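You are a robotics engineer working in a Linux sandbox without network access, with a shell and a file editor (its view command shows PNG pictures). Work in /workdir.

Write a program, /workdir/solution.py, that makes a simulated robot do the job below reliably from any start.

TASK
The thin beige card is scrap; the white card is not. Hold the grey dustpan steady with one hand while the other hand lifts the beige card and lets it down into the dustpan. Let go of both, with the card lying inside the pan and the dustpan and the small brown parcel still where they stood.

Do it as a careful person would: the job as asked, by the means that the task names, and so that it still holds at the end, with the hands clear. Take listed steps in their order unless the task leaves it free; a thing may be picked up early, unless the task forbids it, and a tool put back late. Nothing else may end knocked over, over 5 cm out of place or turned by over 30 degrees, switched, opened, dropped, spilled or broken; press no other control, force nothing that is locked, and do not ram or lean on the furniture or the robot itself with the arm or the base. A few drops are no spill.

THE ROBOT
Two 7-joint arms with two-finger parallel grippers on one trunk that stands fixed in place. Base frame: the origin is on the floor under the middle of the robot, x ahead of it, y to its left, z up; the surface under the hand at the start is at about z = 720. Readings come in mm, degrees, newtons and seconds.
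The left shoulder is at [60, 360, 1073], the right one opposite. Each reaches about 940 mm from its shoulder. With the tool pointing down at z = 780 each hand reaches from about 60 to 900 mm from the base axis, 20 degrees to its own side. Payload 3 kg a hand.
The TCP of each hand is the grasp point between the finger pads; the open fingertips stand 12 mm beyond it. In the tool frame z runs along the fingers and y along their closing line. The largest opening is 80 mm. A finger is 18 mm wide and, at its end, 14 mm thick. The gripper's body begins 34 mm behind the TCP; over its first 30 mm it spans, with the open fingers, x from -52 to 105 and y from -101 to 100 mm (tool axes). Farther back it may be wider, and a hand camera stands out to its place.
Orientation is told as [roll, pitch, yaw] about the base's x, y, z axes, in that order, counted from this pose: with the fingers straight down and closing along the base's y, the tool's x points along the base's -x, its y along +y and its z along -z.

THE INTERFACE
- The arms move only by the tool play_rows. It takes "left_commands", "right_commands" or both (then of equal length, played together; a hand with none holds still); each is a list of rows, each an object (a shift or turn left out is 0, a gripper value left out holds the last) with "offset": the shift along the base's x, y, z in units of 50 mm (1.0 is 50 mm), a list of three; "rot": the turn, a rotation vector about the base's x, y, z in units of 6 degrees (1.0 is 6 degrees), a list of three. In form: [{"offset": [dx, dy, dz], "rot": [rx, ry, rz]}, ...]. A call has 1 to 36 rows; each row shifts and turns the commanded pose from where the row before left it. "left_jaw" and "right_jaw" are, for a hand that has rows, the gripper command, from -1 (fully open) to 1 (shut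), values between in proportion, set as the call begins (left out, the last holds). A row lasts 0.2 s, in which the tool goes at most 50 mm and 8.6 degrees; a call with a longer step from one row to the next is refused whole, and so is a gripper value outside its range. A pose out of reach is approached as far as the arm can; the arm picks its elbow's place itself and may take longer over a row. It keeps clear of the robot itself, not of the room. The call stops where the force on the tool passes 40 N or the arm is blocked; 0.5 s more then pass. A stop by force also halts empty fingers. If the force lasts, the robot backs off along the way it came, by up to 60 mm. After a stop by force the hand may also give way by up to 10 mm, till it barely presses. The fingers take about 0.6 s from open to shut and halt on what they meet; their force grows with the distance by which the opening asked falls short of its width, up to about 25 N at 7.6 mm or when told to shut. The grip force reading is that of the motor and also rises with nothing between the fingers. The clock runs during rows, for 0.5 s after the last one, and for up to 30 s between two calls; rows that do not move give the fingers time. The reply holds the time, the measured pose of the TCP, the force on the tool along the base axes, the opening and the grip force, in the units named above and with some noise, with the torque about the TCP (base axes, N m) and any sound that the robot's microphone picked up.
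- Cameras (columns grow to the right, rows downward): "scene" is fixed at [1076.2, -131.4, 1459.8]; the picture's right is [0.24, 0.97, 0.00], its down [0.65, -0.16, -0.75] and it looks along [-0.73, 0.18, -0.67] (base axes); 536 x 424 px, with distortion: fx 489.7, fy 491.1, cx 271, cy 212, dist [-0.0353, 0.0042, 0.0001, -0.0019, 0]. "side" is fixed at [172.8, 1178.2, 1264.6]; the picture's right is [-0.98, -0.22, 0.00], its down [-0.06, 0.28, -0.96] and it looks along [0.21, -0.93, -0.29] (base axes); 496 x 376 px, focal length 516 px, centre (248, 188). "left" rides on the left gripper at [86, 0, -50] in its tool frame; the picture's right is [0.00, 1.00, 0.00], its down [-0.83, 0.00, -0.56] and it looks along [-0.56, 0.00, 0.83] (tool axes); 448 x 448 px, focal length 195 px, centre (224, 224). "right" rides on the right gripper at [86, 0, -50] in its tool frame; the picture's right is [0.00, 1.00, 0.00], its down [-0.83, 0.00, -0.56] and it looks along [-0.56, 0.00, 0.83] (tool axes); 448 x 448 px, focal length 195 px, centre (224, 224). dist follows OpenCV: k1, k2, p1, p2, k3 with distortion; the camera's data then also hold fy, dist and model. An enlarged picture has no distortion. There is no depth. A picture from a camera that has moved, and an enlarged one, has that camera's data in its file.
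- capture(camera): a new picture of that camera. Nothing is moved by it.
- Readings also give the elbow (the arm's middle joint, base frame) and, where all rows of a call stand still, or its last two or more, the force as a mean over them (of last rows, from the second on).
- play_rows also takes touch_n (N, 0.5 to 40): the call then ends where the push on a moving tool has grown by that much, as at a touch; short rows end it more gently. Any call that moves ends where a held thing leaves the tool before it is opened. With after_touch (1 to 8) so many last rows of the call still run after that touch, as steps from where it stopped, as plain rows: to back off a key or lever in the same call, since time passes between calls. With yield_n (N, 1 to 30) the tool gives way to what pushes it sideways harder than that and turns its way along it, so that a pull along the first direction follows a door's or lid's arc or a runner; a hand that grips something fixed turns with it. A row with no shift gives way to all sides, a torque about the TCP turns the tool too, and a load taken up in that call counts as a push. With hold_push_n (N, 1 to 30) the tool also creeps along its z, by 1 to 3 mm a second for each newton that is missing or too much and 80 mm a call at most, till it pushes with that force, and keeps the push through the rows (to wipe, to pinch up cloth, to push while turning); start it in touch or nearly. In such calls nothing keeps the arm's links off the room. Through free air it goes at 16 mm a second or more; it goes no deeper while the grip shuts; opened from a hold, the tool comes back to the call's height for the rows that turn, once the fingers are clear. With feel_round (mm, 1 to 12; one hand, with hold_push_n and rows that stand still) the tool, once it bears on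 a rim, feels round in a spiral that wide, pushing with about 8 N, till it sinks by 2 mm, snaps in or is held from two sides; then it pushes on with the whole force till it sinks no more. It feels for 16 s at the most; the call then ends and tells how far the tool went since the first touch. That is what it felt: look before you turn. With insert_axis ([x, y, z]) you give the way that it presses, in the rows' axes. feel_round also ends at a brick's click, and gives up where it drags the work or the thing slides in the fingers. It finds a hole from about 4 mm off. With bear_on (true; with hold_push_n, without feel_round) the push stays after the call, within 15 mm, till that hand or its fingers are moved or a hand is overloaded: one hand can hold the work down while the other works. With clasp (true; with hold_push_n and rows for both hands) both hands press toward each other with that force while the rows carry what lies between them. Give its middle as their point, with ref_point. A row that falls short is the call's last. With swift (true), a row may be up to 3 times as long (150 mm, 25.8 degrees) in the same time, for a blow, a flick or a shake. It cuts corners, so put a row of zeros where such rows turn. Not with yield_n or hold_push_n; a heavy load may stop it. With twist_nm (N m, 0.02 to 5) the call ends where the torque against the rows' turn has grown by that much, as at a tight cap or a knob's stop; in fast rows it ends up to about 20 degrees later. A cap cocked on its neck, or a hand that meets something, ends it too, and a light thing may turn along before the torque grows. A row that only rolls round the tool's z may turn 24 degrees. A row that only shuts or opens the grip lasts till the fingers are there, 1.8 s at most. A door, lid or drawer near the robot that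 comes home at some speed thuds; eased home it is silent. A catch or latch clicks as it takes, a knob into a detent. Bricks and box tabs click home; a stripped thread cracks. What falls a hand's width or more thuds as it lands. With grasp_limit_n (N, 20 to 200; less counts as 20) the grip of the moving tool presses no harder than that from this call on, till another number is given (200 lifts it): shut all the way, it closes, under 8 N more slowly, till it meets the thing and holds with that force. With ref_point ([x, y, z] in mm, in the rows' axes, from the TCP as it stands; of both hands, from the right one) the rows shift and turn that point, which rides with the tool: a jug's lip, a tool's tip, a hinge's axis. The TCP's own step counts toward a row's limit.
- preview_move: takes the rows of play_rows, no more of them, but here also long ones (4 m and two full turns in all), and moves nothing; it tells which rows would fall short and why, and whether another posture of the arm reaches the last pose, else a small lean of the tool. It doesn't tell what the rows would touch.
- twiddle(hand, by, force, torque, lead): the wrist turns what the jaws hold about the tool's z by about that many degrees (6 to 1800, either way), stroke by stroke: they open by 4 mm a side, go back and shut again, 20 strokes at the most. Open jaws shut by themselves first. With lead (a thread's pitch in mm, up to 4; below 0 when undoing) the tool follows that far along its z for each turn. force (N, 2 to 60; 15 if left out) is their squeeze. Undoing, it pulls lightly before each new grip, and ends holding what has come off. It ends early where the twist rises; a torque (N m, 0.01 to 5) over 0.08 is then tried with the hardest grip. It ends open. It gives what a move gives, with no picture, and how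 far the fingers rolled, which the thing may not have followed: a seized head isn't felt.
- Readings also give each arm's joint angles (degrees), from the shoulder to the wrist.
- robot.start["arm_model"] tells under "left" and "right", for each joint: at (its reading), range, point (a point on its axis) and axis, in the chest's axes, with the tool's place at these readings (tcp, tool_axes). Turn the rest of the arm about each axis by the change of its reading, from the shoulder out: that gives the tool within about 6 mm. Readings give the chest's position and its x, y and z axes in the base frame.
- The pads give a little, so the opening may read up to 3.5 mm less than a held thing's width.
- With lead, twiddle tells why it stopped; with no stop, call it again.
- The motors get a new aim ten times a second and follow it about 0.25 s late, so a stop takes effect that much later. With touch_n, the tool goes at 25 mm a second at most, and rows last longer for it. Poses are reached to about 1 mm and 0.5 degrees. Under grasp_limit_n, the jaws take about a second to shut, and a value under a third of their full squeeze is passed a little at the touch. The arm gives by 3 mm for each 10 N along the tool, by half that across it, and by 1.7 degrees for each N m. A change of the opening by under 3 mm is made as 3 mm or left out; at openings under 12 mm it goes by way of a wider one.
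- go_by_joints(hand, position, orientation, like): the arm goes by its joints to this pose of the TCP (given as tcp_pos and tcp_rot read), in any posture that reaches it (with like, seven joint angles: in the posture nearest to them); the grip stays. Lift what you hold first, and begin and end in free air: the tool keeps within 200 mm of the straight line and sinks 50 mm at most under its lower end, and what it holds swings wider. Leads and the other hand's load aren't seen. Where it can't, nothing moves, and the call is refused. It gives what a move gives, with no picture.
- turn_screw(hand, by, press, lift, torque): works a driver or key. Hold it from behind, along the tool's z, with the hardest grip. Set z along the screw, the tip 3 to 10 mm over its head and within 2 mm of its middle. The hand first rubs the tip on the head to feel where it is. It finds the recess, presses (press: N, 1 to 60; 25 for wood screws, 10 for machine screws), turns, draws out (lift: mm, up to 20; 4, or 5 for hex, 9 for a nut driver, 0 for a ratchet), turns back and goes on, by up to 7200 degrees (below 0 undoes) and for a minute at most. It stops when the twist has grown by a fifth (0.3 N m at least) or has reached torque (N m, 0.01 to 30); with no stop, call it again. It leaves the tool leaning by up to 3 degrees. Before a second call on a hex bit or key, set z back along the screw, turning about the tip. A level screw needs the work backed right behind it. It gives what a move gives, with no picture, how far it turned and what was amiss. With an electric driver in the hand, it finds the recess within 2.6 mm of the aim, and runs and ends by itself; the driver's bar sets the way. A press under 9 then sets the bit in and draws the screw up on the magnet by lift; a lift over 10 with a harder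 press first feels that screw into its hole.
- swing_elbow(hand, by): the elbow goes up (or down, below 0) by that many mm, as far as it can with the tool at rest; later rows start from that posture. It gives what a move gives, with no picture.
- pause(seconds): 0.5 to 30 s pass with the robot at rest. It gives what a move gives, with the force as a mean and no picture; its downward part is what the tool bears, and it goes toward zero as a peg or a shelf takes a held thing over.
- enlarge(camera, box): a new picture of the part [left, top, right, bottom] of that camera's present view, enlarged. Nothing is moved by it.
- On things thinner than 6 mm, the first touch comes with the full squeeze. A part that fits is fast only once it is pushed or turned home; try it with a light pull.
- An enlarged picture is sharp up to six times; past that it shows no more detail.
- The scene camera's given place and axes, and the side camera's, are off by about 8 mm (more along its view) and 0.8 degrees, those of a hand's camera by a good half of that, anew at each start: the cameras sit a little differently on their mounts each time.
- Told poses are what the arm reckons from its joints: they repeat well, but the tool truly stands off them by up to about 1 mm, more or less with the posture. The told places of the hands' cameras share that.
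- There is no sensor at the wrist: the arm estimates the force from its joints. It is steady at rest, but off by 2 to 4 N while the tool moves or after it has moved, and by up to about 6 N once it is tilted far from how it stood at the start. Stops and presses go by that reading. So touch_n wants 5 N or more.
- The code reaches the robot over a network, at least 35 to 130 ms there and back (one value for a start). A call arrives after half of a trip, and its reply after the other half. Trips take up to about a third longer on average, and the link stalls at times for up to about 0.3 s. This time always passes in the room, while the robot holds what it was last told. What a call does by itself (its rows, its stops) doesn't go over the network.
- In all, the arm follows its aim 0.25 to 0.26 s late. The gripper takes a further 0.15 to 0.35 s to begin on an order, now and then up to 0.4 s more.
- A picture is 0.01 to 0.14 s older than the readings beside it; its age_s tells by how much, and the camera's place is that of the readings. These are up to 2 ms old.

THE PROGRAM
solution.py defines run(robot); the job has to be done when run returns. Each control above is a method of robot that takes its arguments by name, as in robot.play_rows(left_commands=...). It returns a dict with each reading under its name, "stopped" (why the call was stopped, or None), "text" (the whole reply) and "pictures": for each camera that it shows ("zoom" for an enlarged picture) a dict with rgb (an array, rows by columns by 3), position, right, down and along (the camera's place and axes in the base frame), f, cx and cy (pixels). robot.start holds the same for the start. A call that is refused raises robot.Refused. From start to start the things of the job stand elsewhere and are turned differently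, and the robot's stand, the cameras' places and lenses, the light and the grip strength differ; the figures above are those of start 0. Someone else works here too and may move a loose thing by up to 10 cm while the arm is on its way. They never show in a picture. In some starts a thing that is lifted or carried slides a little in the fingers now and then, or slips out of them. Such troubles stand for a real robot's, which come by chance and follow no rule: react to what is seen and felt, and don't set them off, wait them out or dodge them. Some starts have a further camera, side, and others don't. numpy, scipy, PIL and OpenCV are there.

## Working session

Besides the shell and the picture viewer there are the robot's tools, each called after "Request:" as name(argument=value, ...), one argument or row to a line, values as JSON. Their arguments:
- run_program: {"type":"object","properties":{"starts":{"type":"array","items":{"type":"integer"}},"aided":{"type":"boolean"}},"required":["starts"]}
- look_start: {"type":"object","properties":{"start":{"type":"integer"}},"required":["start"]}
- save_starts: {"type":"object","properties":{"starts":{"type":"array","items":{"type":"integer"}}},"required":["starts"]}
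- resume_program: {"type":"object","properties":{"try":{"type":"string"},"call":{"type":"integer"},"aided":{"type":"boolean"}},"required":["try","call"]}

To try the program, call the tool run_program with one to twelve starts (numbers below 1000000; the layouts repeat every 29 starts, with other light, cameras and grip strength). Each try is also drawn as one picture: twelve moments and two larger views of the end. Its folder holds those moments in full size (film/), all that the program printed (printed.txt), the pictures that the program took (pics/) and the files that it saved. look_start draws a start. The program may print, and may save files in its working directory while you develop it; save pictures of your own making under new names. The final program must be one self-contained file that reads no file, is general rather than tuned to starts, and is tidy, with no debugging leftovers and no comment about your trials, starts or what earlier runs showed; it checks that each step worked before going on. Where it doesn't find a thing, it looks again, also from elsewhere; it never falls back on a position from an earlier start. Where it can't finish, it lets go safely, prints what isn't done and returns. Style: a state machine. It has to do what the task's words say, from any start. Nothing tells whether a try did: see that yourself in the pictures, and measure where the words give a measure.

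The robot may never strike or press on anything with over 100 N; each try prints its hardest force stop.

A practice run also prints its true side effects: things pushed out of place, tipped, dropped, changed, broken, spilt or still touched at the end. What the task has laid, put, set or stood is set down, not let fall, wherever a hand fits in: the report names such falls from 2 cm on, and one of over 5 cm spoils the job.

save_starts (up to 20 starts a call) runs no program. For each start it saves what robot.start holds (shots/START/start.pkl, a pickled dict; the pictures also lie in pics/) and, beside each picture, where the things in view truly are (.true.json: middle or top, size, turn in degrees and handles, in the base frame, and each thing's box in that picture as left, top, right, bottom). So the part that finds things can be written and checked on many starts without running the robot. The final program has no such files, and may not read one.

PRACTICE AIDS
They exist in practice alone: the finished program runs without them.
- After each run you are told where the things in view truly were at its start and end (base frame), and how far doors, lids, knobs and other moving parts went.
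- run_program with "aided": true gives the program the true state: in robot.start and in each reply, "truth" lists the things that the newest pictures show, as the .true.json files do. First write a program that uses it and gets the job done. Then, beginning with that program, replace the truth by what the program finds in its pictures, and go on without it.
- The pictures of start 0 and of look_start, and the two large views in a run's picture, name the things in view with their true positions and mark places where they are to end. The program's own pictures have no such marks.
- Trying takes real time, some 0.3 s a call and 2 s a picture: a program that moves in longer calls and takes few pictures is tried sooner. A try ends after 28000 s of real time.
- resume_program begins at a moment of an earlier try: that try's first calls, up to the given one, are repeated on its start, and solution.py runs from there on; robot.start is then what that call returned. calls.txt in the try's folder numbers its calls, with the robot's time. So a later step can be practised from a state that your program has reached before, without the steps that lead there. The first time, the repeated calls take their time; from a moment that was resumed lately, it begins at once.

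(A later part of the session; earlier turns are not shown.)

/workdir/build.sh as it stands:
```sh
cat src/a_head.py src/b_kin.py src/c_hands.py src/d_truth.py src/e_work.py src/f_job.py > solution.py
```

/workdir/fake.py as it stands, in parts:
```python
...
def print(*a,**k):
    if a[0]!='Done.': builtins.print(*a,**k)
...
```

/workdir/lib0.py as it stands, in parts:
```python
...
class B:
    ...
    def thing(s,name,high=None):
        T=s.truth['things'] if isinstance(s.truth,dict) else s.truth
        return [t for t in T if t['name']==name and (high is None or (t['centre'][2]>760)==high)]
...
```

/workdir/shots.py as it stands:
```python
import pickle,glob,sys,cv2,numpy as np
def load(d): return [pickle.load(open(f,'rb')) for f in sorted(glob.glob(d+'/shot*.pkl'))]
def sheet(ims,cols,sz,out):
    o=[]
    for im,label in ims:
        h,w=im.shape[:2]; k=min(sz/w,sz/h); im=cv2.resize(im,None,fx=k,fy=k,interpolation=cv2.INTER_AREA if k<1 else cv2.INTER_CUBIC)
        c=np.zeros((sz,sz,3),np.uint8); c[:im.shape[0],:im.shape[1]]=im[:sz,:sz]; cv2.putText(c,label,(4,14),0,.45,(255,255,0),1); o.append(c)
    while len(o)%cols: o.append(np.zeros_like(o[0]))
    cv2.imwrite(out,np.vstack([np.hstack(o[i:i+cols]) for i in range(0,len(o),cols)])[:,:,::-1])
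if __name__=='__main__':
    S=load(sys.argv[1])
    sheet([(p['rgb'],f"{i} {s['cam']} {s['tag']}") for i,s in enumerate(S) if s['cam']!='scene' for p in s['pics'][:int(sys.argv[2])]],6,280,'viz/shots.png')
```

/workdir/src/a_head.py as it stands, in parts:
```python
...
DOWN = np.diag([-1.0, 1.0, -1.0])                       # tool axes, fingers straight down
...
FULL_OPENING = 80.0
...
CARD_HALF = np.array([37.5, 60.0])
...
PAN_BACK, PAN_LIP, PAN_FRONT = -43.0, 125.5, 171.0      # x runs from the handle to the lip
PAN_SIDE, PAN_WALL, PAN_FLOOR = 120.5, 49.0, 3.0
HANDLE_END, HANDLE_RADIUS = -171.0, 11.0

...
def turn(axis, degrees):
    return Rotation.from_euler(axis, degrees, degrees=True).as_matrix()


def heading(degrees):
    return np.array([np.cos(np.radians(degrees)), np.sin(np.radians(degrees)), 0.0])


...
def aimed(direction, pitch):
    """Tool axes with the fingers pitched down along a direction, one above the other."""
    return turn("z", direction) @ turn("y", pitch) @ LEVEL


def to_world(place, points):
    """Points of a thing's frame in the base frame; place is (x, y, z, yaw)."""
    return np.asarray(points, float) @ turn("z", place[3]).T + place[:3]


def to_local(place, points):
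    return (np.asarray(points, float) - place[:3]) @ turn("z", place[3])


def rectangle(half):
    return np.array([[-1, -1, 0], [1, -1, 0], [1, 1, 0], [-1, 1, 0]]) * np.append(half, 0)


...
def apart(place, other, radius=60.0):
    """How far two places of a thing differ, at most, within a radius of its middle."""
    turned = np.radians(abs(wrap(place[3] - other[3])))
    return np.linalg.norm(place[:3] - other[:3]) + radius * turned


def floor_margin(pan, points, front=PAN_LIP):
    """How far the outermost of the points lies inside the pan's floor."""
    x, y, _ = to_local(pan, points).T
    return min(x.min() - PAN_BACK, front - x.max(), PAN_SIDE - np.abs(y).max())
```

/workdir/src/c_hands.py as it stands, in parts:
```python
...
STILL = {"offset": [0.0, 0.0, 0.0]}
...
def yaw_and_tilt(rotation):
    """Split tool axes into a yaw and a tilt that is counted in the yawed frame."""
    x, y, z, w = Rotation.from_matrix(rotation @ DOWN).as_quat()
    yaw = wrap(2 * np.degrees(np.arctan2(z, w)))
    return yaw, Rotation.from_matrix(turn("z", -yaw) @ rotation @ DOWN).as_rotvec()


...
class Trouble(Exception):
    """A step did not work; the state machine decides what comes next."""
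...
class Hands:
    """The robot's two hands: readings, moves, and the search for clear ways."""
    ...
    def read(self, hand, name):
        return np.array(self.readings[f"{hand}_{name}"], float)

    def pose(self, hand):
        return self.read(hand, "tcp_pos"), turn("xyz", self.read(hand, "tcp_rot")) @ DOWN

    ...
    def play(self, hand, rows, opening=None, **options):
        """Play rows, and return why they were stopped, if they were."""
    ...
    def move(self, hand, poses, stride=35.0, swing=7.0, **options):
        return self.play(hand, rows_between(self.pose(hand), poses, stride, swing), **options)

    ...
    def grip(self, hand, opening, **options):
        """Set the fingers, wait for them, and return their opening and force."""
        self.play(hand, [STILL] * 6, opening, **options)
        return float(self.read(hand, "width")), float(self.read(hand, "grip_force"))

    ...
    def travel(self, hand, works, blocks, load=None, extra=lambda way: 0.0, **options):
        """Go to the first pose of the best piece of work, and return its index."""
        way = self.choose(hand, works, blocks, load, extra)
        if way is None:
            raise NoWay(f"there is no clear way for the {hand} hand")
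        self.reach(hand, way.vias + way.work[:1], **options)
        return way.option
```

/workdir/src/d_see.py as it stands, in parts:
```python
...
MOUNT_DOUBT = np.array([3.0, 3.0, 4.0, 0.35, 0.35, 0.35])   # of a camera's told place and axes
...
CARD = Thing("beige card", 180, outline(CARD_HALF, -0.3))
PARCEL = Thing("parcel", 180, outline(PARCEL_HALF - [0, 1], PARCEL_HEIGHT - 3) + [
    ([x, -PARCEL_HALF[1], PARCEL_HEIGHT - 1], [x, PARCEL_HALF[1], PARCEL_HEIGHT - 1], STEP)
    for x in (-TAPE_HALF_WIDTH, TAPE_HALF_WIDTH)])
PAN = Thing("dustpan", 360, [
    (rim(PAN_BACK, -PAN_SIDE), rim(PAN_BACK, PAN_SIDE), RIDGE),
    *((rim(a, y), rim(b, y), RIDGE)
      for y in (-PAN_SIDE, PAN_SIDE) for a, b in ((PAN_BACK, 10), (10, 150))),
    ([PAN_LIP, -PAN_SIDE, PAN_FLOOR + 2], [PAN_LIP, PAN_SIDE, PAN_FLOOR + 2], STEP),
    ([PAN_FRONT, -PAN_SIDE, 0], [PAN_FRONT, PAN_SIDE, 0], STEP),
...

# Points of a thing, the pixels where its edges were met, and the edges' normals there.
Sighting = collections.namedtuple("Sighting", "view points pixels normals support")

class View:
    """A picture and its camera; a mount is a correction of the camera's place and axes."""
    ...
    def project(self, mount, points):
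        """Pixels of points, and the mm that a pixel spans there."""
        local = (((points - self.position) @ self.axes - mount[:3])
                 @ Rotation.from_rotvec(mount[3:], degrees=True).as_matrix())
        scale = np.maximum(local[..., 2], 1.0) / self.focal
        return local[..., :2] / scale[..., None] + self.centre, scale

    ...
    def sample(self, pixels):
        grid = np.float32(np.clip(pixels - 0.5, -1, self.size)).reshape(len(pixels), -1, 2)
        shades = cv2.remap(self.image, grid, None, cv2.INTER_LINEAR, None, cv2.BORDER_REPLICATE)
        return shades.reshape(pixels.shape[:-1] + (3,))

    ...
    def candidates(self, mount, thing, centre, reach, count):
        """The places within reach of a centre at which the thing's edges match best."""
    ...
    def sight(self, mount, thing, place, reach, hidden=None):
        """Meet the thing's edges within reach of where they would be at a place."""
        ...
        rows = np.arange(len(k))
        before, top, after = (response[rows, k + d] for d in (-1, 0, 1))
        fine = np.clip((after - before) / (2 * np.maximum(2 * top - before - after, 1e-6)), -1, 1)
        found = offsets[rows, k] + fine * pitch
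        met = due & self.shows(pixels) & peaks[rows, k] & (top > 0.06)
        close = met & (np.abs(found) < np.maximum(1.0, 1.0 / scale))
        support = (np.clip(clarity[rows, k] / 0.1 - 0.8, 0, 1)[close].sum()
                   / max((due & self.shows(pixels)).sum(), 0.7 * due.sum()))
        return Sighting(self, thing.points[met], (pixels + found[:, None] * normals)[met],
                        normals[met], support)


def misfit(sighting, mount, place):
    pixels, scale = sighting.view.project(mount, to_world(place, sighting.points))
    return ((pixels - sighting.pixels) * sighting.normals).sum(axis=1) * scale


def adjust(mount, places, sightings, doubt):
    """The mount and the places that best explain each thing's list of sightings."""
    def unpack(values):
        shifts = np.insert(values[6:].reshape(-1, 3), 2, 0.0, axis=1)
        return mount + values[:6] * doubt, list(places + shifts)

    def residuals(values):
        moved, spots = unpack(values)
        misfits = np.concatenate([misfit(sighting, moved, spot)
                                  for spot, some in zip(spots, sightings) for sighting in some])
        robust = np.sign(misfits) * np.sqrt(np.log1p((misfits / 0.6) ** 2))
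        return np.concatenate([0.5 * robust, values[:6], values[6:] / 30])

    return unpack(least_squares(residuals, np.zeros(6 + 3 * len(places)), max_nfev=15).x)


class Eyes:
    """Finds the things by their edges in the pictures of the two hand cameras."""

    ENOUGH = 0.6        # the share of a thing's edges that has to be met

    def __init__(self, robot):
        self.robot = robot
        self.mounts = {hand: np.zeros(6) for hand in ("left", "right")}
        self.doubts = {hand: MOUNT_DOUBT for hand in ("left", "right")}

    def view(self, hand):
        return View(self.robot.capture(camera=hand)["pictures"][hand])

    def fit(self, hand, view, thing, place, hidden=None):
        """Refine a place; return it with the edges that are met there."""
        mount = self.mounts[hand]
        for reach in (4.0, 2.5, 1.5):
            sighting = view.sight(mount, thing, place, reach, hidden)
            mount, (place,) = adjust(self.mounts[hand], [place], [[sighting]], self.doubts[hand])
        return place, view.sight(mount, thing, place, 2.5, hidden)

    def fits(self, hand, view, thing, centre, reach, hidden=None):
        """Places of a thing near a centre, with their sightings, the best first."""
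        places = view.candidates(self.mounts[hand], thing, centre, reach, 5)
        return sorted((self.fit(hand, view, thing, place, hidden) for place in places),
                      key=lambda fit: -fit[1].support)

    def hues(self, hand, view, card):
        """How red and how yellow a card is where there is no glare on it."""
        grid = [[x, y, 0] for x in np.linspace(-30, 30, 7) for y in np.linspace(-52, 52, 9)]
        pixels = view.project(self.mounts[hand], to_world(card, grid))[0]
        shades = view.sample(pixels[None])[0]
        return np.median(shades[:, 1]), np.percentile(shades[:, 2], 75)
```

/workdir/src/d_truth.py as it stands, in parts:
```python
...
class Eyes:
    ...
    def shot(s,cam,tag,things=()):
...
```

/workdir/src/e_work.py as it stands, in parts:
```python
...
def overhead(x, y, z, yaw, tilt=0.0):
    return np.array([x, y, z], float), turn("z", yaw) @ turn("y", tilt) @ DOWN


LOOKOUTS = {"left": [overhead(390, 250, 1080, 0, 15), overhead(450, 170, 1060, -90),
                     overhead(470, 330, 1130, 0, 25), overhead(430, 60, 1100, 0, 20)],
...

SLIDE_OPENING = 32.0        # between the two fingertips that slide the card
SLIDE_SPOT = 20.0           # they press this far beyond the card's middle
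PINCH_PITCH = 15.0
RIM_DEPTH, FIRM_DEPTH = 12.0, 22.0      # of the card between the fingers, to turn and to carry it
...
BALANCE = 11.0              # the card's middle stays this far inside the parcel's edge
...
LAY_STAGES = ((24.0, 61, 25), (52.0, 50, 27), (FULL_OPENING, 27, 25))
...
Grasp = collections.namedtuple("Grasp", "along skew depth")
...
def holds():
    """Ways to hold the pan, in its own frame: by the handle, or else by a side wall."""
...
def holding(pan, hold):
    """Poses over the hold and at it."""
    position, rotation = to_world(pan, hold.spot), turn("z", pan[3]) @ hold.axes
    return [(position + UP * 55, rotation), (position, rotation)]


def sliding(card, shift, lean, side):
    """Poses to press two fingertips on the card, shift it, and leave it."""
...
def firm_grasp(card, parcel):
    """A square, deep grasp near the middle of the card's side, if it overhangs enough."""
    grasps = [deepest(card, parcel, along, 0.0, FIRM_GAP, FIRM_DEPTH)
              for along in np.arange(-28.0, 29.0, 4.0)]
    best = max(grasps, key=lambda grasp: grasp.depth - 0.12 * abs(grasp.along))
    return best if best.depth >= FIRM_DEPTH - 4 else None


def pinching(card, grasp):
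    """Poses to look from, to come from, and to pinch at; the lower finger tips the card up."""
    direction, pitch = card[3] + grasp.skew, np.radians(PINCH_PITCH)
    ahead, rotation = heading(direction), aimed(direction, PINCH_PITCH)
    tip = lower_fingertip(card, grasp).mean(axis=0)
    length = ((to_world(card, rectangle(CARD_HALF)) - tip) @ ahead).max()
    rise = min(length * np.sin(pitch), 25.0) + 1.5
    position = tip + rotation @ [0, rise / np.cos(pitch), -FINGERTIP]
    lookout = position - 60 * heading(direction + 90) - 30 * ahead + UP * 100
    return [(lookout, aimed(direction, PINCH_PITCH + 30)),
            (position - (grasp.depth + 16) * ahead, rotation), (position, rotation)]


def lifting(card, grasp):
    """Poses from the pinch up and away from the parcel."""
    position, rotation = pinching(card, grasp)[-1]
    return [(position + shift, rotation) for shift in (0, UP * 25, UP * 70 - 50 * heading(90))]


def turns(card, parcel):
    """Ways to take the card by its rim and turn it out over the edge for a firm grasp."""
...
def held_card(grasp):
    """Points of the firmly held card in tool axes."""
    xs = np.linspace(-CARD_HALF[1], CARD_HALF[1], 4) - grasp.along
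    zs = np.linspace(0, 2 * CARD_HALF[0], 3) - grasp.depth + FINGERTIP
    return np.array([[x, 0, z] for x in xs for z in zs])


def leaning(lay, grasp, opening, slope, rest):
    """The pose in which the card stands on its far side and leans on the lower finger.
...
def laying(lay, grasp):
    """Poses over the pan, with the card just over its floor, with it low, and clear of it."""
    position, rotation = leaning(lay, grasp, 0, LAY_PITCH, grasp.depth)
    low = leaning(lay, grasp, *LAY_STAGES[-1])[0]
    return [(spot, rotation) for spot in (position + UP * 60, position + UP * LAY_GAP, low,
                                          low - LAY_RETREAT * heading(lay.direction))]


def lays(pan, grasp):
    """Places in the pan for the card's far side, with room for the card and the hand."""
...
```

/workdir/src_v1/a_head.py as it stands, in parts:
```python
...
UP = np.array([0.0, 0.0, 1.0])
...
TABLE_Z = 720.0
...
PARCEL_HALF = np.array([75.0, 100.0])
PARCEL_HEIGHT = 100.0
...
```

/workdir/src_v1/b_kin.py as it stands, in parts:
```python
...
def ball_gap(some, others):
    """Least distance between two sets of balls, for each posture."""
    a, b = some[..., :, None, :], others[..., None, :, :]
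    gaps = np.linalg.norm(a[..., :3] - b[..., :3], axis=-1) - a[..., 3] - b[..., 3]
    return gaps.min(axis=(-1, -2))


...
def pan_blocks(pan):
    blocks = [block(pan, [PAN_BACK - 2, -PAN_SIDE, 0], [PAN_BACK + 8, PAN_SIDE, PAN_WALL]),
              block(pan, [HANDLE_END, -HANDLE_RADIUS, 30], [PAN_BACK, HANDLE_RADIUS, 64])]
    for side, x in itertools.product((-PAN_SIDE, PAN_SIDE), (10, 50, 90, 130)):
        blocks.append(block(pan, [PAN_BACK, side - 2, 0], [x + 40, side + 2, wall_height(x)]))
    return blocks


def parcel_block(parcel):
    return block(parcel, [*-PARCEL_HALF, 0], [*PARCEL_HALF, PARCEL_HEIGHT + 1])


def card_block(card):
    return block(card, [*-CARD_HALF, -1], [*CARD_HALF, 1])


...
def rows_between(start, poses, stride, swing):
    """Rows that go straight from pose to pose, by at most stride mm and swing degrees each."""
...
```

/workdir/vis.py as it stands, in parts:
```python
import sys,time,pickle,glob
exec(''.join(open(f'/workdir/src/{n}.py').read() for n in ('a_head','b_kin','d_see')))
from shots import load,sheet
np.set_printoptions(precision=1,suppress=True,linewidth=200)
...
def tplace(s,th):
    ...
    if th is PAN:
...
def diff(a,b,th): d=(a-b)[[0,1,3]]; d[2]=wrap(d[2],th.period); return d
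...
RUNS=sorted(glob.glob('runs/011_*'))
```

View /workdir/viz/a.png

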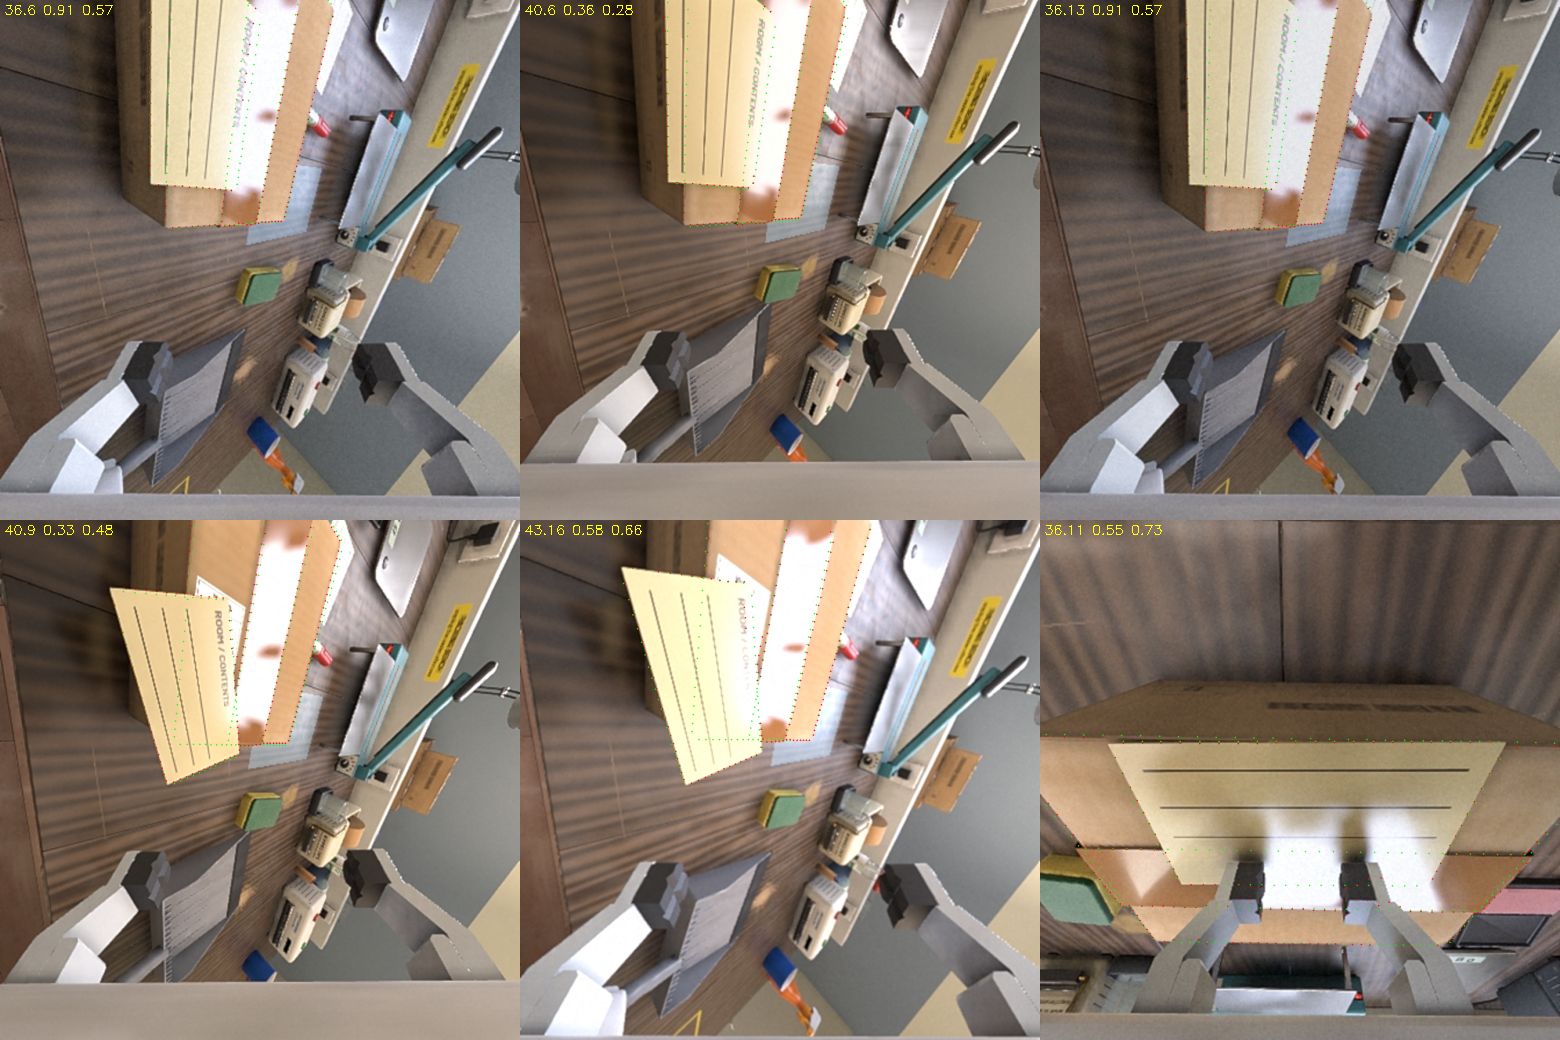

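```bash
cd /workdir && python3 - <<'EOF'
s=open('src/d_see.py').read()
a=s.index("class Eyes:")
s=s[:a]+'''class Eyes:
    """Finds the things by their edges in the pictures of the two hand cameras."""

    ENOUGH = 0.6        # the share of a thing's edges that has to be met

    def __init__(self, robot):
        self.robot = robot
        self.mounts = {hand: np.zeros(6) for hand in ("left", "right")}
        self.doubts = {hand: MOUNT_DOUBT for hand in ("left", "right")}

    def view(self, hand):
        return View(self.robot.capture(camera=hand)["pictures"][hand])

    def fit(self, hand, view, thing, place, hidden=None):
        """Refine a place, and meet the thing's edges there."""
        mount = self.mounts[hand]
        for reach in (4.0, 2.5, 1.5):
            sighting = view.sight(mount, thing, place, reach, hidden)
            mount, (place,) = adjust(self.mounts[hand], [[sighting]], self.doubts[hand])
        return view.sight(mount, thing, place, 2.5, hidden)

    def is_beige(self, hand, sighting):
        """Whether a card is yellowish, unlike the white card, and less red than the parcel."""
        grid = [[x, y, 0] for x in np.linspace(-30, 30, 7) for y in np.linspace(-52, 52, 9)]
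        pixels = sighting.view.project(self.mounts[hand], to_world(sighting.place, grid))[0]
        _, red, yellow = sighting.view.sample(pixels[None])[0].T
        return np.mean((yellow > 0.15) & (red < 0.7 * yellow)) > 0.4

    def search(self, hand, view, thing, centre, reach, hidden=None):
        """The best sighting of a thing within reach of a centre, or None."""
        sightings = [self.fit(hand, view, thing, place, hidden)
                     for place in view.candidates(self.mounts[hand], thing, centre, reach, 6)]
        log("  search", thing.name, [(round(s.support, 2), s.place[[0, 1, 3]]) for s in sorted(sightings, key=lambda s: -s.support)[:2]])
        return max((sighting for sighting in sightings if sighting.support > self.ENOUGH
                    and (thing is not CARD or self.is_beige(hand, sighting))),
                   key=lambda sighting: sighting.support, default=None)

    def look(self, hand):
        """Sightings of what is on a hand's side: the pan, or the parcel and the card on it."""
        view = self.view(hand)
        centre = np.array([450.0, 270.0 if hand == "left" else -270.0, TABLE_Z])
        if hand == "right":
            pan = self.search(hand, view, PAN, centre, 250)
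            return pan and [pan]
        card = self.search(hand, view, CARD, centre + UP * (PARCEL_HEIGHT + 0.5), 250)
        parcel = card and self.search(hand, view, PARCEL, np.append(card.place[:2], TABLE_Z),
                                      PARCEL_HALF.max() + 20, card.place)
        return parcel and [parcel, card]

    def survey(self, hand, lookouts):
        """Places of what is seen alike from two lookouts; they show how the camera sits, too."""
        before = None
        for _ in lookouts:
            now = self.look(hand)
            if before and now and all(apart(a.place, b.place) < 25 for a, b in zip(before, now)):
                self.mounts[hand], places = adjust(np.zeros(6), list(zip(before, now)), MOUNT_DOUBT)
                self.doubts[hand] = MOUNT_DOUBT / 5
                log("mount", hand, self.mounts[hand], *places)
                return places
            before = now or before
        return None

    def find(self, hand, thing, near, reach=130.0):
        """A thing's place near a point, or None."""
        sighting = self.search(hand, self.view(hand), thing, near[:3], reach)
        return sighting and sighting.place

    def still_sees(self, hand, thing, place):
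        sighting = self.fit(hand, self.view(hand), thing, place)
        log("  still", thing.name, round(sighting.support, 2), sighting.place - place)
        return sighting.support > self.ENOUGH and apart(sighting.place, place) < 6
'''
s=s.replace('''# Points of a thing, the pixels where its edges were met, and the edges' normals there.
Sighting = collections.namedtuple("Sighting", "view points pixels normals support")''','''# A thing's place, its points whose edges were met, their pixels and normals, and their share.
Sighting = collections.namedtuple("Sighting", "view place points pixels normals support")''')
s=s.replace('''        return Sighting(self, thing.points[met], (pixels + found[:, None] * normals)[met],
                        normals[met], support)''','''        return Sighting(self, place, thing.points[met], (pixels + found[:, None] * normals)[met],
                        normals[met], support)''')
s=s.replace('''def adjust(mount, places, sightings, doubt):
    """The mount and the places that best explain each thing's list of sightings."""
''','''def adjust(mount, sightings, doubt):
    """The mount and the places that best explain each thing's list of sightings."""
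    places = np.array([some[-1].place for some in sightings])

''')
s=s.replace('''    def residuals(values):
        moved, spots = unpack(values)
        misfits = np.concatenate([misfit(sighting, moved, spot)
                                  for spot, some in zip(spots, sightings) for sighting in some])
        robust = np.sign(misfits) * np.sqrt(np.log1p((misfits / 0.6) ** 2))
        return np.concatenate([0.5 * robust, values[:6], values[6:] / 30])

    return unpack(least_squares(residuals, np.zeros(6 + 3 * len(places)), max_nfev=15).x)
''','''    def residuals(values, slack):
        moved, spots = unpack(values)
        misfits = np.concatenate([misfit(sighting, moved, spot)
                                  for spot, some in zip(spots, sightings) for sighting in some])
        robust = np.sign(misfits) * slack * np.sqrt(np.log1p((misfits / slack) ** 2))
        return np.concatenate([robust / 1.2, values[:6], values[6:] / 30])

    values = np.zeros(6 + 3 * len(places))
    for slack in (5.0, 0.6) if len(sightings[0]) > 1 else (0.6,):
        values = least_squares(residuals, values, args=(slack,), max_nfev=15).x
    return unpack(values)
''')
open('src/d_see.py','w').write(s)
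EOF
cat > v9.py <<'EOF'
exec(open('vis.py').read())
LOG=[]
def log(*a): LOG.append(a)
class Cam:
    def capture(s,camera): return {'pictures':{camera:s.shot['pics'][0]}}
def feed(c,shots):
    for s in shots: c.shot=s; yield
rng=np.random.default_rng(0); A={}
for d in (RUNS+sorted(glob.glob('runs/009_*')))[int(sys.argv[1])::2]:
    L=load(d); c=Cam(); E=Eyes(c); out=[]
    for cam,things in (('left',(PARCEL,CARD)),('right',(PAN,))):
        sh=[s for s in L if s['cam']==cam][:2]; LOG.clear()
        pl=E.survey(cam,feed(c,sh))
        out.append('NONE '+str(LOG) if pl is None else ' '.join(str(diff(p,tplace(sh[0],t),t)) for p,t in zip(pl,things)))
    prev=None
    for i,s in enumerate(L):
        c.shot=s
        if s['tag']=='card': prev=tplace(s,CARD)
        if s['tag']=='still contents card':
            T=tplace(s,CARD); v=View(s['pics'][0])
            g=E.fit('left',v,CARD,T); A.setdefault('true',[]).append((round(g.support,2),round(apart(g.place,T),1)))
            if apart(T,prev)>5: g=E.fit('left',v,CARD,prev); A.setdefault('moved',[]).append((round(g.support,2),round(apart(g.place,prev),1)))
            for k in range(6):
                P=T+np.append(heading(rng.uniform(0,360))*rng.uniform(9,30),rng.normal(0,2)); g=E.fit('left',v,CARD,P)
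                if apart(g.place,P)<6: A.setdefault('off',[]).append((round(g.support,2),*np.round((P-T)[:2])))
    print(d[-2:],*out)
for k,v in A.items(): print(k,np.array(sorted(v,reverse=k=='off')[:6]).tolist(),max(x[1] for x in v))
EOF
export OMP_NUM_THREADS=1; python3 v9.py 0 >/tmp/f1.txt & python3 v9.py 1; wait; cat /tmp/f1.txt
```

```text
35 [ 0.5 -1.  -0.5] [ 0.4 -0.9 -0.4] [ 0.9  1.7 -0.4]
37 [-1.5 -1.  -0.1] [-0.4 -1.  -0.1] [-0.9  1.3 -0.3]
43 [ 0.  -1.1 -0.2] [ 0.4 -1.  -0.2] [-0.6  1.3 -0. ]
50 [-0.9 -0.   0.2] [-0.6 -0.5  0.2] [ 0.2  0.7 -0.6]
57 [-1.5  0.8  0.6] [-1.3  0.4  0.5] [ 1.5  1.9 -0.4]
18 [-0.4  0.   0.4] [-0.2  0.   0.5] [-1.6  1.3  0.7]
22 [-0.2 -1.1 -0.1] [ 0.4 -1.2 -0.1] [-0.  -2.5 -0.1]
32 [-0.6 -1.4 -0.4] [-0.5 -0.7 -0.4] [ 1.2 -0.5 -0.4]
true [[0.7, 4.2], [0.75, 0.9], [0.8, 3.4], [0.81, 1.6], [0.82, 0.4], [0.83, 3.2]] 4.7
off [[0.59, -0.0, -27.0], [0.55, 2.0, -15.0], [0.52, -10.0, 22.0], [0.49, -2.0, 20.0], [0.47, 27.0, 3.0], [0.43, 25.0, 2.0]] 27.0
moved [[0.35, 6.5]] 6.5
29 [-0.2  0.1  0. ] [-0.2  0.3  0.1] [ 0.7 -2.1  0.1]
36 [ 0.6 -0.2 -0.2] [ 0.4  0.4 -0.2] [ 2.3  0.8 -0.2]
40 [-1.1  0.5  0.6] [-1.   0.3  0.6] [-0.5  1.6  0.5]
44 [-0.6 -0.6  0.2] [-0.3 -0.9  0.2] [-0.1  0.3  0.5]
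51 [ 0.2 -0.2 -0.1] [ 0.5 -0.2 -0. ] [ 1.6 -0.   0.2]
17 [-1.  -1.4  0.2] [-0.6 -1.7  0.2] [ 1.  -3.  -0.3]
21 [ 0.4  0.3 -0.5] [ 0.4  0.8 -0.5] [-1.   1.6 -0.5]
28 [-0.3 -1.1 -0.2] [-0.2 -0.9 -0.2] [-1.4  0.1 -0.1]
true [[0.74, 0.7], [0.83, 1.4], [0.86, 0.9], [0.86, 1.9], [0.86, 2.0], [0.89, 1.2]] 4.5
off [[0.61, -5.0, 12.0], [0.6, -2.0, 20.0], [0.6, -4.0, 17.0], [0.59, 26.0, 3.0], [0.58, 2.0, -15.0], [0.53, 27.0, 3.0]] 29.0
moved [[0.36, 8.6]] 8.6
```

```bash
cd /workdir && python3 - <<'EOF'
s=open('src/d_see.py').read()
s=s.replace("ENOUGH = 0.6   ","ENOUGH = 0.65  ")
open('src/d_see.py','w').write(s)
s=open('src/e_work.py').read()
a=s.index("LOOKOUTS = "); b=s.index("SLIDE_OPENING")
s=s[:a]+'''# Poses to look from; the hand is turned differently from one to the next.
LOOKOUTS = {"left": [overhead(390, 250, 1080, 0, 15), overhead(450, 240, 1060, -90),
                     overhead(470, 330, 1130, 0, 25), overhead(470, 60, 1080, -60)],
            "right": [overhead(400, -300, 1080, 0, 15), overhead(450, -370, 1060, 90),
                      overhead(480, -380, 1140, 0, 25), overhead(470, -230, 1120, 60)]}

'''+s[b:]
s=s.replace('''"""Poses to look from, to come from, and to pinch at; the lower finger tips the card up."""''','''"""Poses above the card, before it, and round it; the lower finger will tip it up."""''')
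s=s.replace("    lookout = position - 60","    above = position - 60").replace("return [(lookout, aimed(direction, PINCH_PITCH + 30)),","return [(above, aimed(direction, PINCH_PITCH + 30)),")
open('src/e_work.py','w').write(s)
EOF
cat > src/f_job.py <<'EOF'
# ---------------------------------------------------------------- the job

class Job:
    """The state machine: each state does one step, checks it, and returns the next state."""

    MOST_VISITS = 12        # to any one state
    MOST_TROUBLES = 6

    def __init__(self, robot):
        self.hands, self.eyes = Hands(robot), Eyes(robot)
        self.pan = self.parcel = self.card = None   # where they were seen last
        self.hold = self.grasp = self.lay = None    # how the pan and the card are held and laid
        self.way_out = {"left": [], "right": []}    # poses that lead a hand clear of its work
        self.empty_force = None                     # of the left grip, shut on nothing
        self.missed_at = None                       # where a glance did not see the card
        self.undone = ["the beige card is not in the dustpan"]

    def run(self):
        state, visits = self.survey, collections.Counter()
        while state is not None:
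            visits[state] += 1
            if visits[state] > self.MOST_VISITS or visits[self.recover] > self.MOST_TROUBLES:
                state = self.give_up
            log("STATE", state.__name__, self.hands.readings["t"])
            try:
                state = state()
            except Trouble as trouble:
                print(f"{state.__name__}: {trouble}")
                log("TROUBLE", trouble)
                state = self.recover
        print("Not done: " + "; ".join(self.undone) if self.undone else "Done.")

    # What the states share.

    def blocks(self):
        blocks = [] if self.pan is None else pan_blocks(self.pan)
        blocks += [] if self.parcel is None else [parcel_block(self.parcel)]
        return blocks + ([] if self.card is None or self.grasp else [card_block(self.card)])

    def lookouts(self, hand, first=0):
        """Take the hand to each of its lookouts that it can get to."""
        for lookout in LOOKOUTS[hand][first:] + LOOKOUTS[hand][:first]:
            try:
                self.hands.travel(hand, [[lookout]], self.blocks(), opening=FULL_OPENING)
            except NoWay:
                continue
            yield

    def back_out(self, hand, opening=None):
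        poses, self.way_out[hand] = self.way_out[hand], []
        if poses and opening is not None:
            self.hands.grip(hand, opening)
        if poses:
            self.hands.reach(hand, poses, stride=15.0)

    def card_is_there(self):
        """A last glance before touching; where it has misled, the view from above counts."""
        misled = self.missed_at is not None and apart(self.missed_at, self.card) < 4
        if misled or self.eyes.still_sees("left", CARD, self.card):
            return True
        self.missed_at = self.card
        return False

    def feels_card(self):
        return any(self.hands.grip("left", 0)[1] > 1.08 * self.empty_force for _ in range(2))

    def feels_pan(self):
        width, force = self.hands.grip("right", 0, grasp_limit_n=20)
        return abs(width - self.hold.width) < 5 and force > 5

    def let_go_of_pan(self):
        opening, self.hold = self.hold and self.hold.opening, None
        self.back_out("right", opening)

    # Finding the things, and holding the pan.

    def survey(self):
        if self.card is None:
            places = self.eyes.survey("left", self.lookouts("left"))
            if places is None:
                raise Trouble("the beige card is not found on the parcel")
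            self.parcel, self.card = places
            self.empty_force = max(self.hands.grip("left", 0)[1] for _ in range(2))
            self.hands.grip("left", FULL_OPENING)
        places = self.eyes.survey("right", self.lookouts("right"))
        if places is None:
            raise Trouble("the dustpan is not found")
        self.pan, = places
        return self.hold_pan

    def crowding(self):
        """A function for the cost of the left hand's work beside a posture of the right arm."""
        hands, blocks = self.hands, self.blocks()
        card = np.append(to_world(self.parcel, [BALANCE - PARCEL_HALF[0], -50, PARCEL_HEIGHT]), 35)
        grasp = Grasp(8.0, 0.0, FIRM_DEPTH)
        taking = hands.ways("left", [pinching(card, grasp)], blocks, 40, alone=True)[0]
        options = list(lays(self.pan, grasp))
        ways = hands.ways("left", [laying(lay, grasp) for lay in options], blocks, 12,
                          joints=taking.postures[0], alone=True)
        costs = np.array([way.cost + lay.cost for way, lay in zip(ways, options)])
        at_lay = hands.balls("left", np.array([way.postures[-1] for way in ways]))
        at_parcel = hands.balls("left", taking.postures)

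        def cost(joints):
            balls = hands.balls("right", joints[None])
            gaps = np.minimum(ball_gap(balls, at_lay), ball_gap(balls, at_parcel).min())
            cramped = max(0, 1 - hands.arms["right"].slack(joints[None])[0] / 8)
            return (costs + 100 * np.maximum(0, (60 - gaps) / 50) ** 2).min() + 60 * cramped ** 2
        return cost

    def hold_pan(self):
        """Take hold of the pan, while the left hand's camera watches that it stays."""
        hands, options, crowding = self.hands, list(holds()), self.crowding()
        hold = options[hands.travel(
            "right", [holding(self.pan, hold) for hold in options], self.blocks(),
            extra=lambda way: crowding(way.postures[-1]) + options[way.option].cost)]
        log("hold", hold.spot, yaw_and_tilt(hold.axes))
        over, at = holding(self.pan, hold)
        self.make_sure_of_pan()
        hands.grip("right", hold.opening)
        self.way_out["right"] = [over]
        hands.reach("right", [at], stride=5.0, touch_n=8.0)
        log("crowding", crowding(hands.read("right", "joint angles")), hands.read("right", "joint angles"))
        self.make_sure_of_pan()
        self.hold = hold
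        if not self.feels_pan():
            self.let_go_of_pan()
            raise Trouble("the fingers did not close on the dustpan")
        log("grip", hands.read("right", "width"), hands.read("right", "force"))
        return self.seek_card

    def make_sure_of_pan(self):
        pan = self.eyes.find("left", PAN, self.pan)
        if pan is not None and apart(pan, self.pan) > 15:
            raise Trouble("the dustpan has moved")

    # Bringing the card to where it can be taken, and taking it.

    def seek_card(self):
        """Look for the card from above, on the parcel and in the pan."""
        self.back_out("left", FULL_OPENING)
        if not self.feels_pan():
            self.let_go_of_pan()
            raise Trouble("the dustpan is no longer held")
        for _ in self.lookouts("left", first=1):
            sightings = self.eyes.look("left")
            if sightings:
                self.parcel, self.card = (sighting.place for sighting in sightings)
                log("seen", self.parcel, self.card)
                return self.pinch_card
            if self.sees_card_in_pan():
                return self.check_card
        self.undone.append("it is not seen on the parcel either")
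        return self.give_up

    def stroke(self, shift, leans):
        """Shift the card with two fingertips that press just enough."""
        hands = self.hands
        works = [sliding(self.card, shift, *option) for option in itertools.product(leans, (0, 180))]
        over, (position, rotation), _, _ = works[hands.travel(
            "left", works, self.blocks(), opening=SLIDE_OPENING)]
        self.way_out["left"] = [over]
        hands.reach("left", [(position + UP * 12, rotation)], stride=15.0)
        hands.reach("left", [(position + UP * 3, rotation)], stride=2.0)
        if self.card_is_there():
            hands.play("left", [STILL] * 2)
            free = hands.read("left", "force")[2]
            count = int(np.ceil(np.linalg.norm(shift) / 10))
            rows = rows_between((np.zeros(3), DOWN), [(shift / count, DOWN)], 1.5, 1.0)
            for _ in range(count + 40):
                push = hands.read("left", "force")[2] - free
                log(" push", round(push, 1), round(hands.pose("left")[0][2] - position[2], 1))
                if count == 0 or hands.pose("left")[0][2] < position[2] - 4:
                    break
                if 1.8 <= push <= 4.8:
                    hands.play("left", rows + [STILL] * 2)
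                    count -= 1
                else:
                    nudge = {"offset": [0.0, 0.0, np.sign(push - 3) * 0.4 / 50]}
                    hands.play("left", [nudge] + [STILL] * 2)
        self.way_out["left"] = [(hands.pose("left")[0] + UP * 60, rotation)]
        self.back_out("left")

    def slide_card(self):
        """Slide the card out over the parcel's near edge."""
        x, y, _ = to_local(self.parcel, self.card[:3])
        shift = [BALANCE - PARCEL_HALF[0] - x, np.clip(y, -35, -5) - y, 0]
        self.stroke(turn("z", self.parcel[3]) @ shift, (0, 15, 28))
        return self.seek_card

    def go_round_card(self, grasp):
        """From above the card, bring the open fingers round it; False if it is not seen then."""
        above, before, pinch = pinching(self.card, grasp)
        self.hands.reach("left", [before], stride=25.0)
        self.way_out["left"] = [before, above]
        self.hands.reach("left", [pinch], within=2.0, stride=8.0)
        return self.card_is_there()

    def turn_card(self):
        """Take the card by its rim, turn it further out over the edge, and leave it there."""
        hands, options = self.hands, list(turns(self.card, self.parcel))
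        try:
            rim, goal, _, _ = options[hands.travel(
                "left", [option.poses for option in options], self.blocks(),
                extra=lambda way: options[way.option].cost)]
        except NoWay:
            return self.slide_card
        if self.go_round_card(rim):
            hands.grip("left", 0)
            log("rim", rim, hands.read("left", "grip_force"), self.empty_force, "goal", goal)
            above, (before, rotation), release = pinching(goal, rim)
            self.way_out["left"] = [(before - 10 * rotation[:, 2], rotation), above]
            hands.reach("left", [release], within=2.0, stride=8.0, swing=4.0)
            self.card = goal
        return self.seek_card

    def pinch_card(self):
        """Take the card firmly and lift it, if it overhangs enough for that."""
        hands, grasp = self.hands, firm_grasp(self.card, self.parcel)
        try:
            hands.travel("left", [pinching(self.card, grasp)] if grasp else [], self.blocks())
        except NoWay:
            return self.turn_card
        if not self.go_round_card(grasp):
            return self.seek_card
        felt = self.feels_card()
        log("firm", grasp, felt, hands.read("left", "grip_force"), self.empty_force)
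        self.grasp, self.way_out["left"] = grasp, []
        hands.reach("left", lifting(self.card, grasp)[1:], stride=20.0)
        if not felt and self.eyes.still_sees("left", CARD, self.card):
            self.grasp = None
            raise Trouble("the card was not picked up")
        return self.carry_card

    # Letting the card down into the pan.

    def carry_card(self):
        options = list(lays(self.pan, self.grasp))
        self.lay = options[self.hands.travel(
            "left", [laying(lay, self.grasp) for lay in options], self.blocks(),
            held_card(self.grasp), lambda way: options[way.option].cost)]
        log("lay", to_local(self.pan, self.lay.foot), self.lay.direction, self.hands.read("left", "grip_force"))
        return self.lay_card

    def lay_card(self):
        """Stand the card on its far side, then lower its near side on the lower finger."""
        hands, lay, grasp = self.hands, self.lay, self.grasp
        _, (position, rotation), _, clear = laying(lay, grasp)
        hands.reach("left", [(position + UP * 12, rotation)], stride=15.0)
        stopped = hands.move("left", [(position, rotation)], stride=2.0, touch_n=5.0)
        log("down", stopped)
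        self.grasp, self.way_out["left"] = None, [(clear[0] + UP * 110, rotation)]
        for stage in LAY_STAGES:
            hands.grip("left", stage[0])
            hands.reach("left", [leaning(lay, grasp, *stage)], stride=4.0)
        hands.reach("left", [clear], stride=3.0)
        self.back_out("left")
        return self.check_card if self.sees_card_in_pan() else self.seek_card

    def sees_card_in_pan(self):
        card = self.eyes.find("left", CARD, to_world(self.pan, PAN_MIDDLE))
        if card is None or floor_margin(self.pan, card[None, :3], PAN_FRONT) < 0:
            return False
        self.card = card
        return True

    def check_card(self):
        """If the card is not wholly on the pan's floor, slide it further in."""
        margin = floor_margin(self.pan, to_world(self.card, rectangle(CARD_HALF)))
        log("RESULT margin", margin, self.card)
        if margin > -4:
            self.undone = []
            return self.let_go
        self.undone = ["the beige card is not wholly inside the dustpan"]
        self.stroke(to_world(self.pan, PAN_MIDDLE) - self.card[:3], (-15, 0, 15))
        return self.check_card if self.sees_card_in_pan() else self.seek_card

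    def let_go(self):
        """Take both hands clear, and see that the pan and the parcel have stayed."""
        self.back_out("left", FULL_OPENING)
        self.let_go_of_pan()
        for hand, thing, place in (("left", PARCEL, self.parcel), ("right", PAN, self.pan)):
            if place is not None and not any(self.eyes.still_sees(hand, thing, place)
                                             for _ in self.lookouts(hand, first=1)):
                self.undone.append(f"the {thing.name} is not seen where it stood")
        return None

    # When something has gone wrong.

    def recover(self):
        """Keep a card that is still held; else take the hands clear and look anew."""
        if self.grasp and self.feels_card():
            return self.carry_card
        self.grasp = None
        if self.hold:
            return self.seek_card
        self.let_go_of_pan()
        return self.survey

    def give_up(self):
        """Put a held card back on the parcel, and let go."""
        try:
            if self.grasp:
                poses = lifting(self.card, self.grasp)[::-1]
                self.hands.travel("left", [poses], self.blocks(), held_card(self.grasp))
                self.hands.reach("left", poses[1:], stride=10.0)
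                self.way_out["left"] = pinching(self.card, self.grasp)[1::-1]
                self.grasp = None
            self.let_go()
        except Trouble as trouble:
            self.undone.append(f"the hands are not clear, as {trouble}")
        return None


def run(robot):
    Job(robot).run()
EOF
python3 - <<'EOF'
s=open('/workdir/src/a_head.py').read()
s=s.replace("HANDLE_END, HANDLE_RADIUS","PAN_MIDDLE = [(PAN_BACK + PAN_LIP) / 2, 0.0, PAN_FLOOR + 1]     # of its floor\nHANDLE_END, HANDLE_RADIUS")
open('/workdir/src/a_head.py','w').write(s)
EOF
cat > src/x_dev.py <<'EOF'
_log=open('log.txt','w',buffering=1)
np.set_printoptions(precision=1,suppress=True,linewidth=200)
def log(*a): print(*a,file=_log)
EOF
echo 'cat src/a_head.py src/b_kin.py src/c_hands.py src/x_dev.py src/d_see.py src/e_work.py src/f_job.py > solution.py' > build.sh; sh build.sh; python3 -c "import ast;ast.parse(open('solution.py').read())"; wc -l solution.py
```

```text
1154 solution.py
```

Request:
run_program(
  starts=[59,65,68],
)

```text
start 59: the program ran to its end; ended at 115 s after 67 calls; force stops 0; side effects: none; picture: runs/012_start59/film.png
truly, at the start (base frame, mm): dustpan middle [431.0, -284.0, 752.0], turned 79.0 degrees; contents card middle [400.0, 244.0, 820.0], turned -90.0 degrees; small parcel middle [450.0, 250.0, 770.0], turned -90.0 degrees; sponge middle [610.0, -10.0, 736.0]; cushion machine switch middle [895.0, -420.0, 844.0], turned to -10.0 degrees (shut -10.0, open 10.0); start button middle [895.0, -560.0, 843.0], slid to -0.0 (shut 0.0, open 3.0); polythene sleeve middle [660.0, 150.0, 720.0], its own corners [[562.0, 215.0, 720.0], [569.0, 75.0, 720.0], [759.0, 85.0, 720.0], [751.0, 225.0, 720.0]], 100% lying open; mug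 middle [790.0, -680.0, 767.0], turned -50.0 degrees
truly, at the end (base frame, mm): dustpan middle [430.0, -284.0, 752.0], turned 79.0 degrees; contents card middle [457.0, -243.0, 724.0], turned 168.0 degrees; small parcel middle [450.0, 250.0, 770.0], turned -90.0 degrees; red-ink marker pen middle [635.0, 298.0, 730.0], turned 168.0 degrees; marker cap middle [687.0, 287.0, 731.0], turned 168.0 degrees; polythene sleeve middle [660.0, 150.0, 720.0], its own corners [[562.0, 215.0, 720.0], [569.0, 75.0, 720.0], [759.0, 85.0, 720.0], [751.0, 225.0, 720.0]], 100% lying open; contents card middle [660.0, 400.0, 720.0], turned -104.0 degrees; sponge middle [610.0, -10.0, 736.0]
truly, parts that move: cushion machine switch turns from -10 (shut) to 10 (open) degrees: -10 at the start, -10 to -10 on the way, -10 at the end; start button slides from 0 (shut) to 3 (open) mm: -0 at the start, -0 to -0 on the way, -0 at the end
Done.

start 65: the program ran to its end; ended at 551 s after 238 calls; force stops 0; side effects: none; picture: runs/012_start65/film.png
truly, at the start (base frame, mm): dustpan middle [441.0, -291.0, 752.0], turned -4.0 degrees; contents card middle [400.0, 194.0, 820.0], turned -90.0 degrees; small parcel middle [450.0, 200.0, 770.0], turned -90.0 degrees; sponge middle [610.0, -60.0, 736.0]; polythene sleeve middle [660.0, 100.0, 720.0], its own corners [[561.0, 165.0, 720.0], [569.0, 25.0, 720.0], [759.0, 35.0, 720.0], [751.0, 175.0, 720.0]], 100% lying open
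truly, at the end (base frame, mm): dustpan middle [440.0, -292.0, 752.0], turned -4.0 degrees; contents card middle [387.0, 133.0, 820.0], turned -70.0 degrees; small parcel middle [447.0, 199.0, 770.0], turned -90.0 degrees; red-ink marker pen middle [635.0, 248.0, 730.0], turned 168.0 degrees
truly, parts that move: ink pad lid turns from 0 (shut) to 175 (open) degrees: 170 at the start, 170 to 170 on the way, 170 at the end; tape dispenser lever turns from 0 (shut) to 65 (open) degrees: -0 at the start, -0 to -0 on the way, -0 at the end
lay_card: the left hand did not arrive (it fell short)
carry_card: there is no clear way for the left hand
carry_card: there is no clear way for the left hand
carry_card: there is no clear way for the left hand
carry_card: there is no clear way for the left hand
carry_card: there is no clear way for the left hand
carry_card: there is no clear way for the left hand
Not done: the beige card is not in the dustpan

start 68: the program ran to its end; ended at 120 s after 67 calls; force stops 0; side effects: none; picture: runs/012_start68/film.png
truly, at the start (base frame, mm): dustpan middle [467.0, -266.0, 752.0], turned -85.0 degrees; contents card middle [400.0, 294.0, 820.0], turned -90.0 degrees; sponge middle [610.0, 40.0, 736.0]; small parcel middle [450.0, 300.0, 770.0], turned -90.0 degrees
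truly, at the end (base frame, mm): dustpan middle [466.0, -266.0, 752.0], turned -85.0 degrees; contents card middle [507.0, -304.0, 724.0], turned -90.0 degrees; small parcel middle [450.0, 300.0, 770.0], turned -90.0 degrees; red-ink marker pen middle [635.0, 348.0, 730.0], turned 168.0 degrees; polythene sleeve middle [660.0, 200.0, 720.0], its own corners [[562.0, 265.0, 720.0], [569.0, 125.0, 720.0], [759.0, 135.0, 720.0], [751.0, 275.0, 720.0]], 100% lying open; sponge middle [610.0, 40.0, 736.0]; marker cap middle [687.0, 337.0, 731.0], turned 168.0 degrees
truly, parts that move: cushion machine switch turns from -10 (shut) to 10 (open) degrees: -10 at the start, -10 to -10 on the way, -10 at the end; tape dispenser lever turns from 0 (shut) to 65 (open) degrees: -0 at the start, -0 to -0 on the way, -0 at the end
Done.
```

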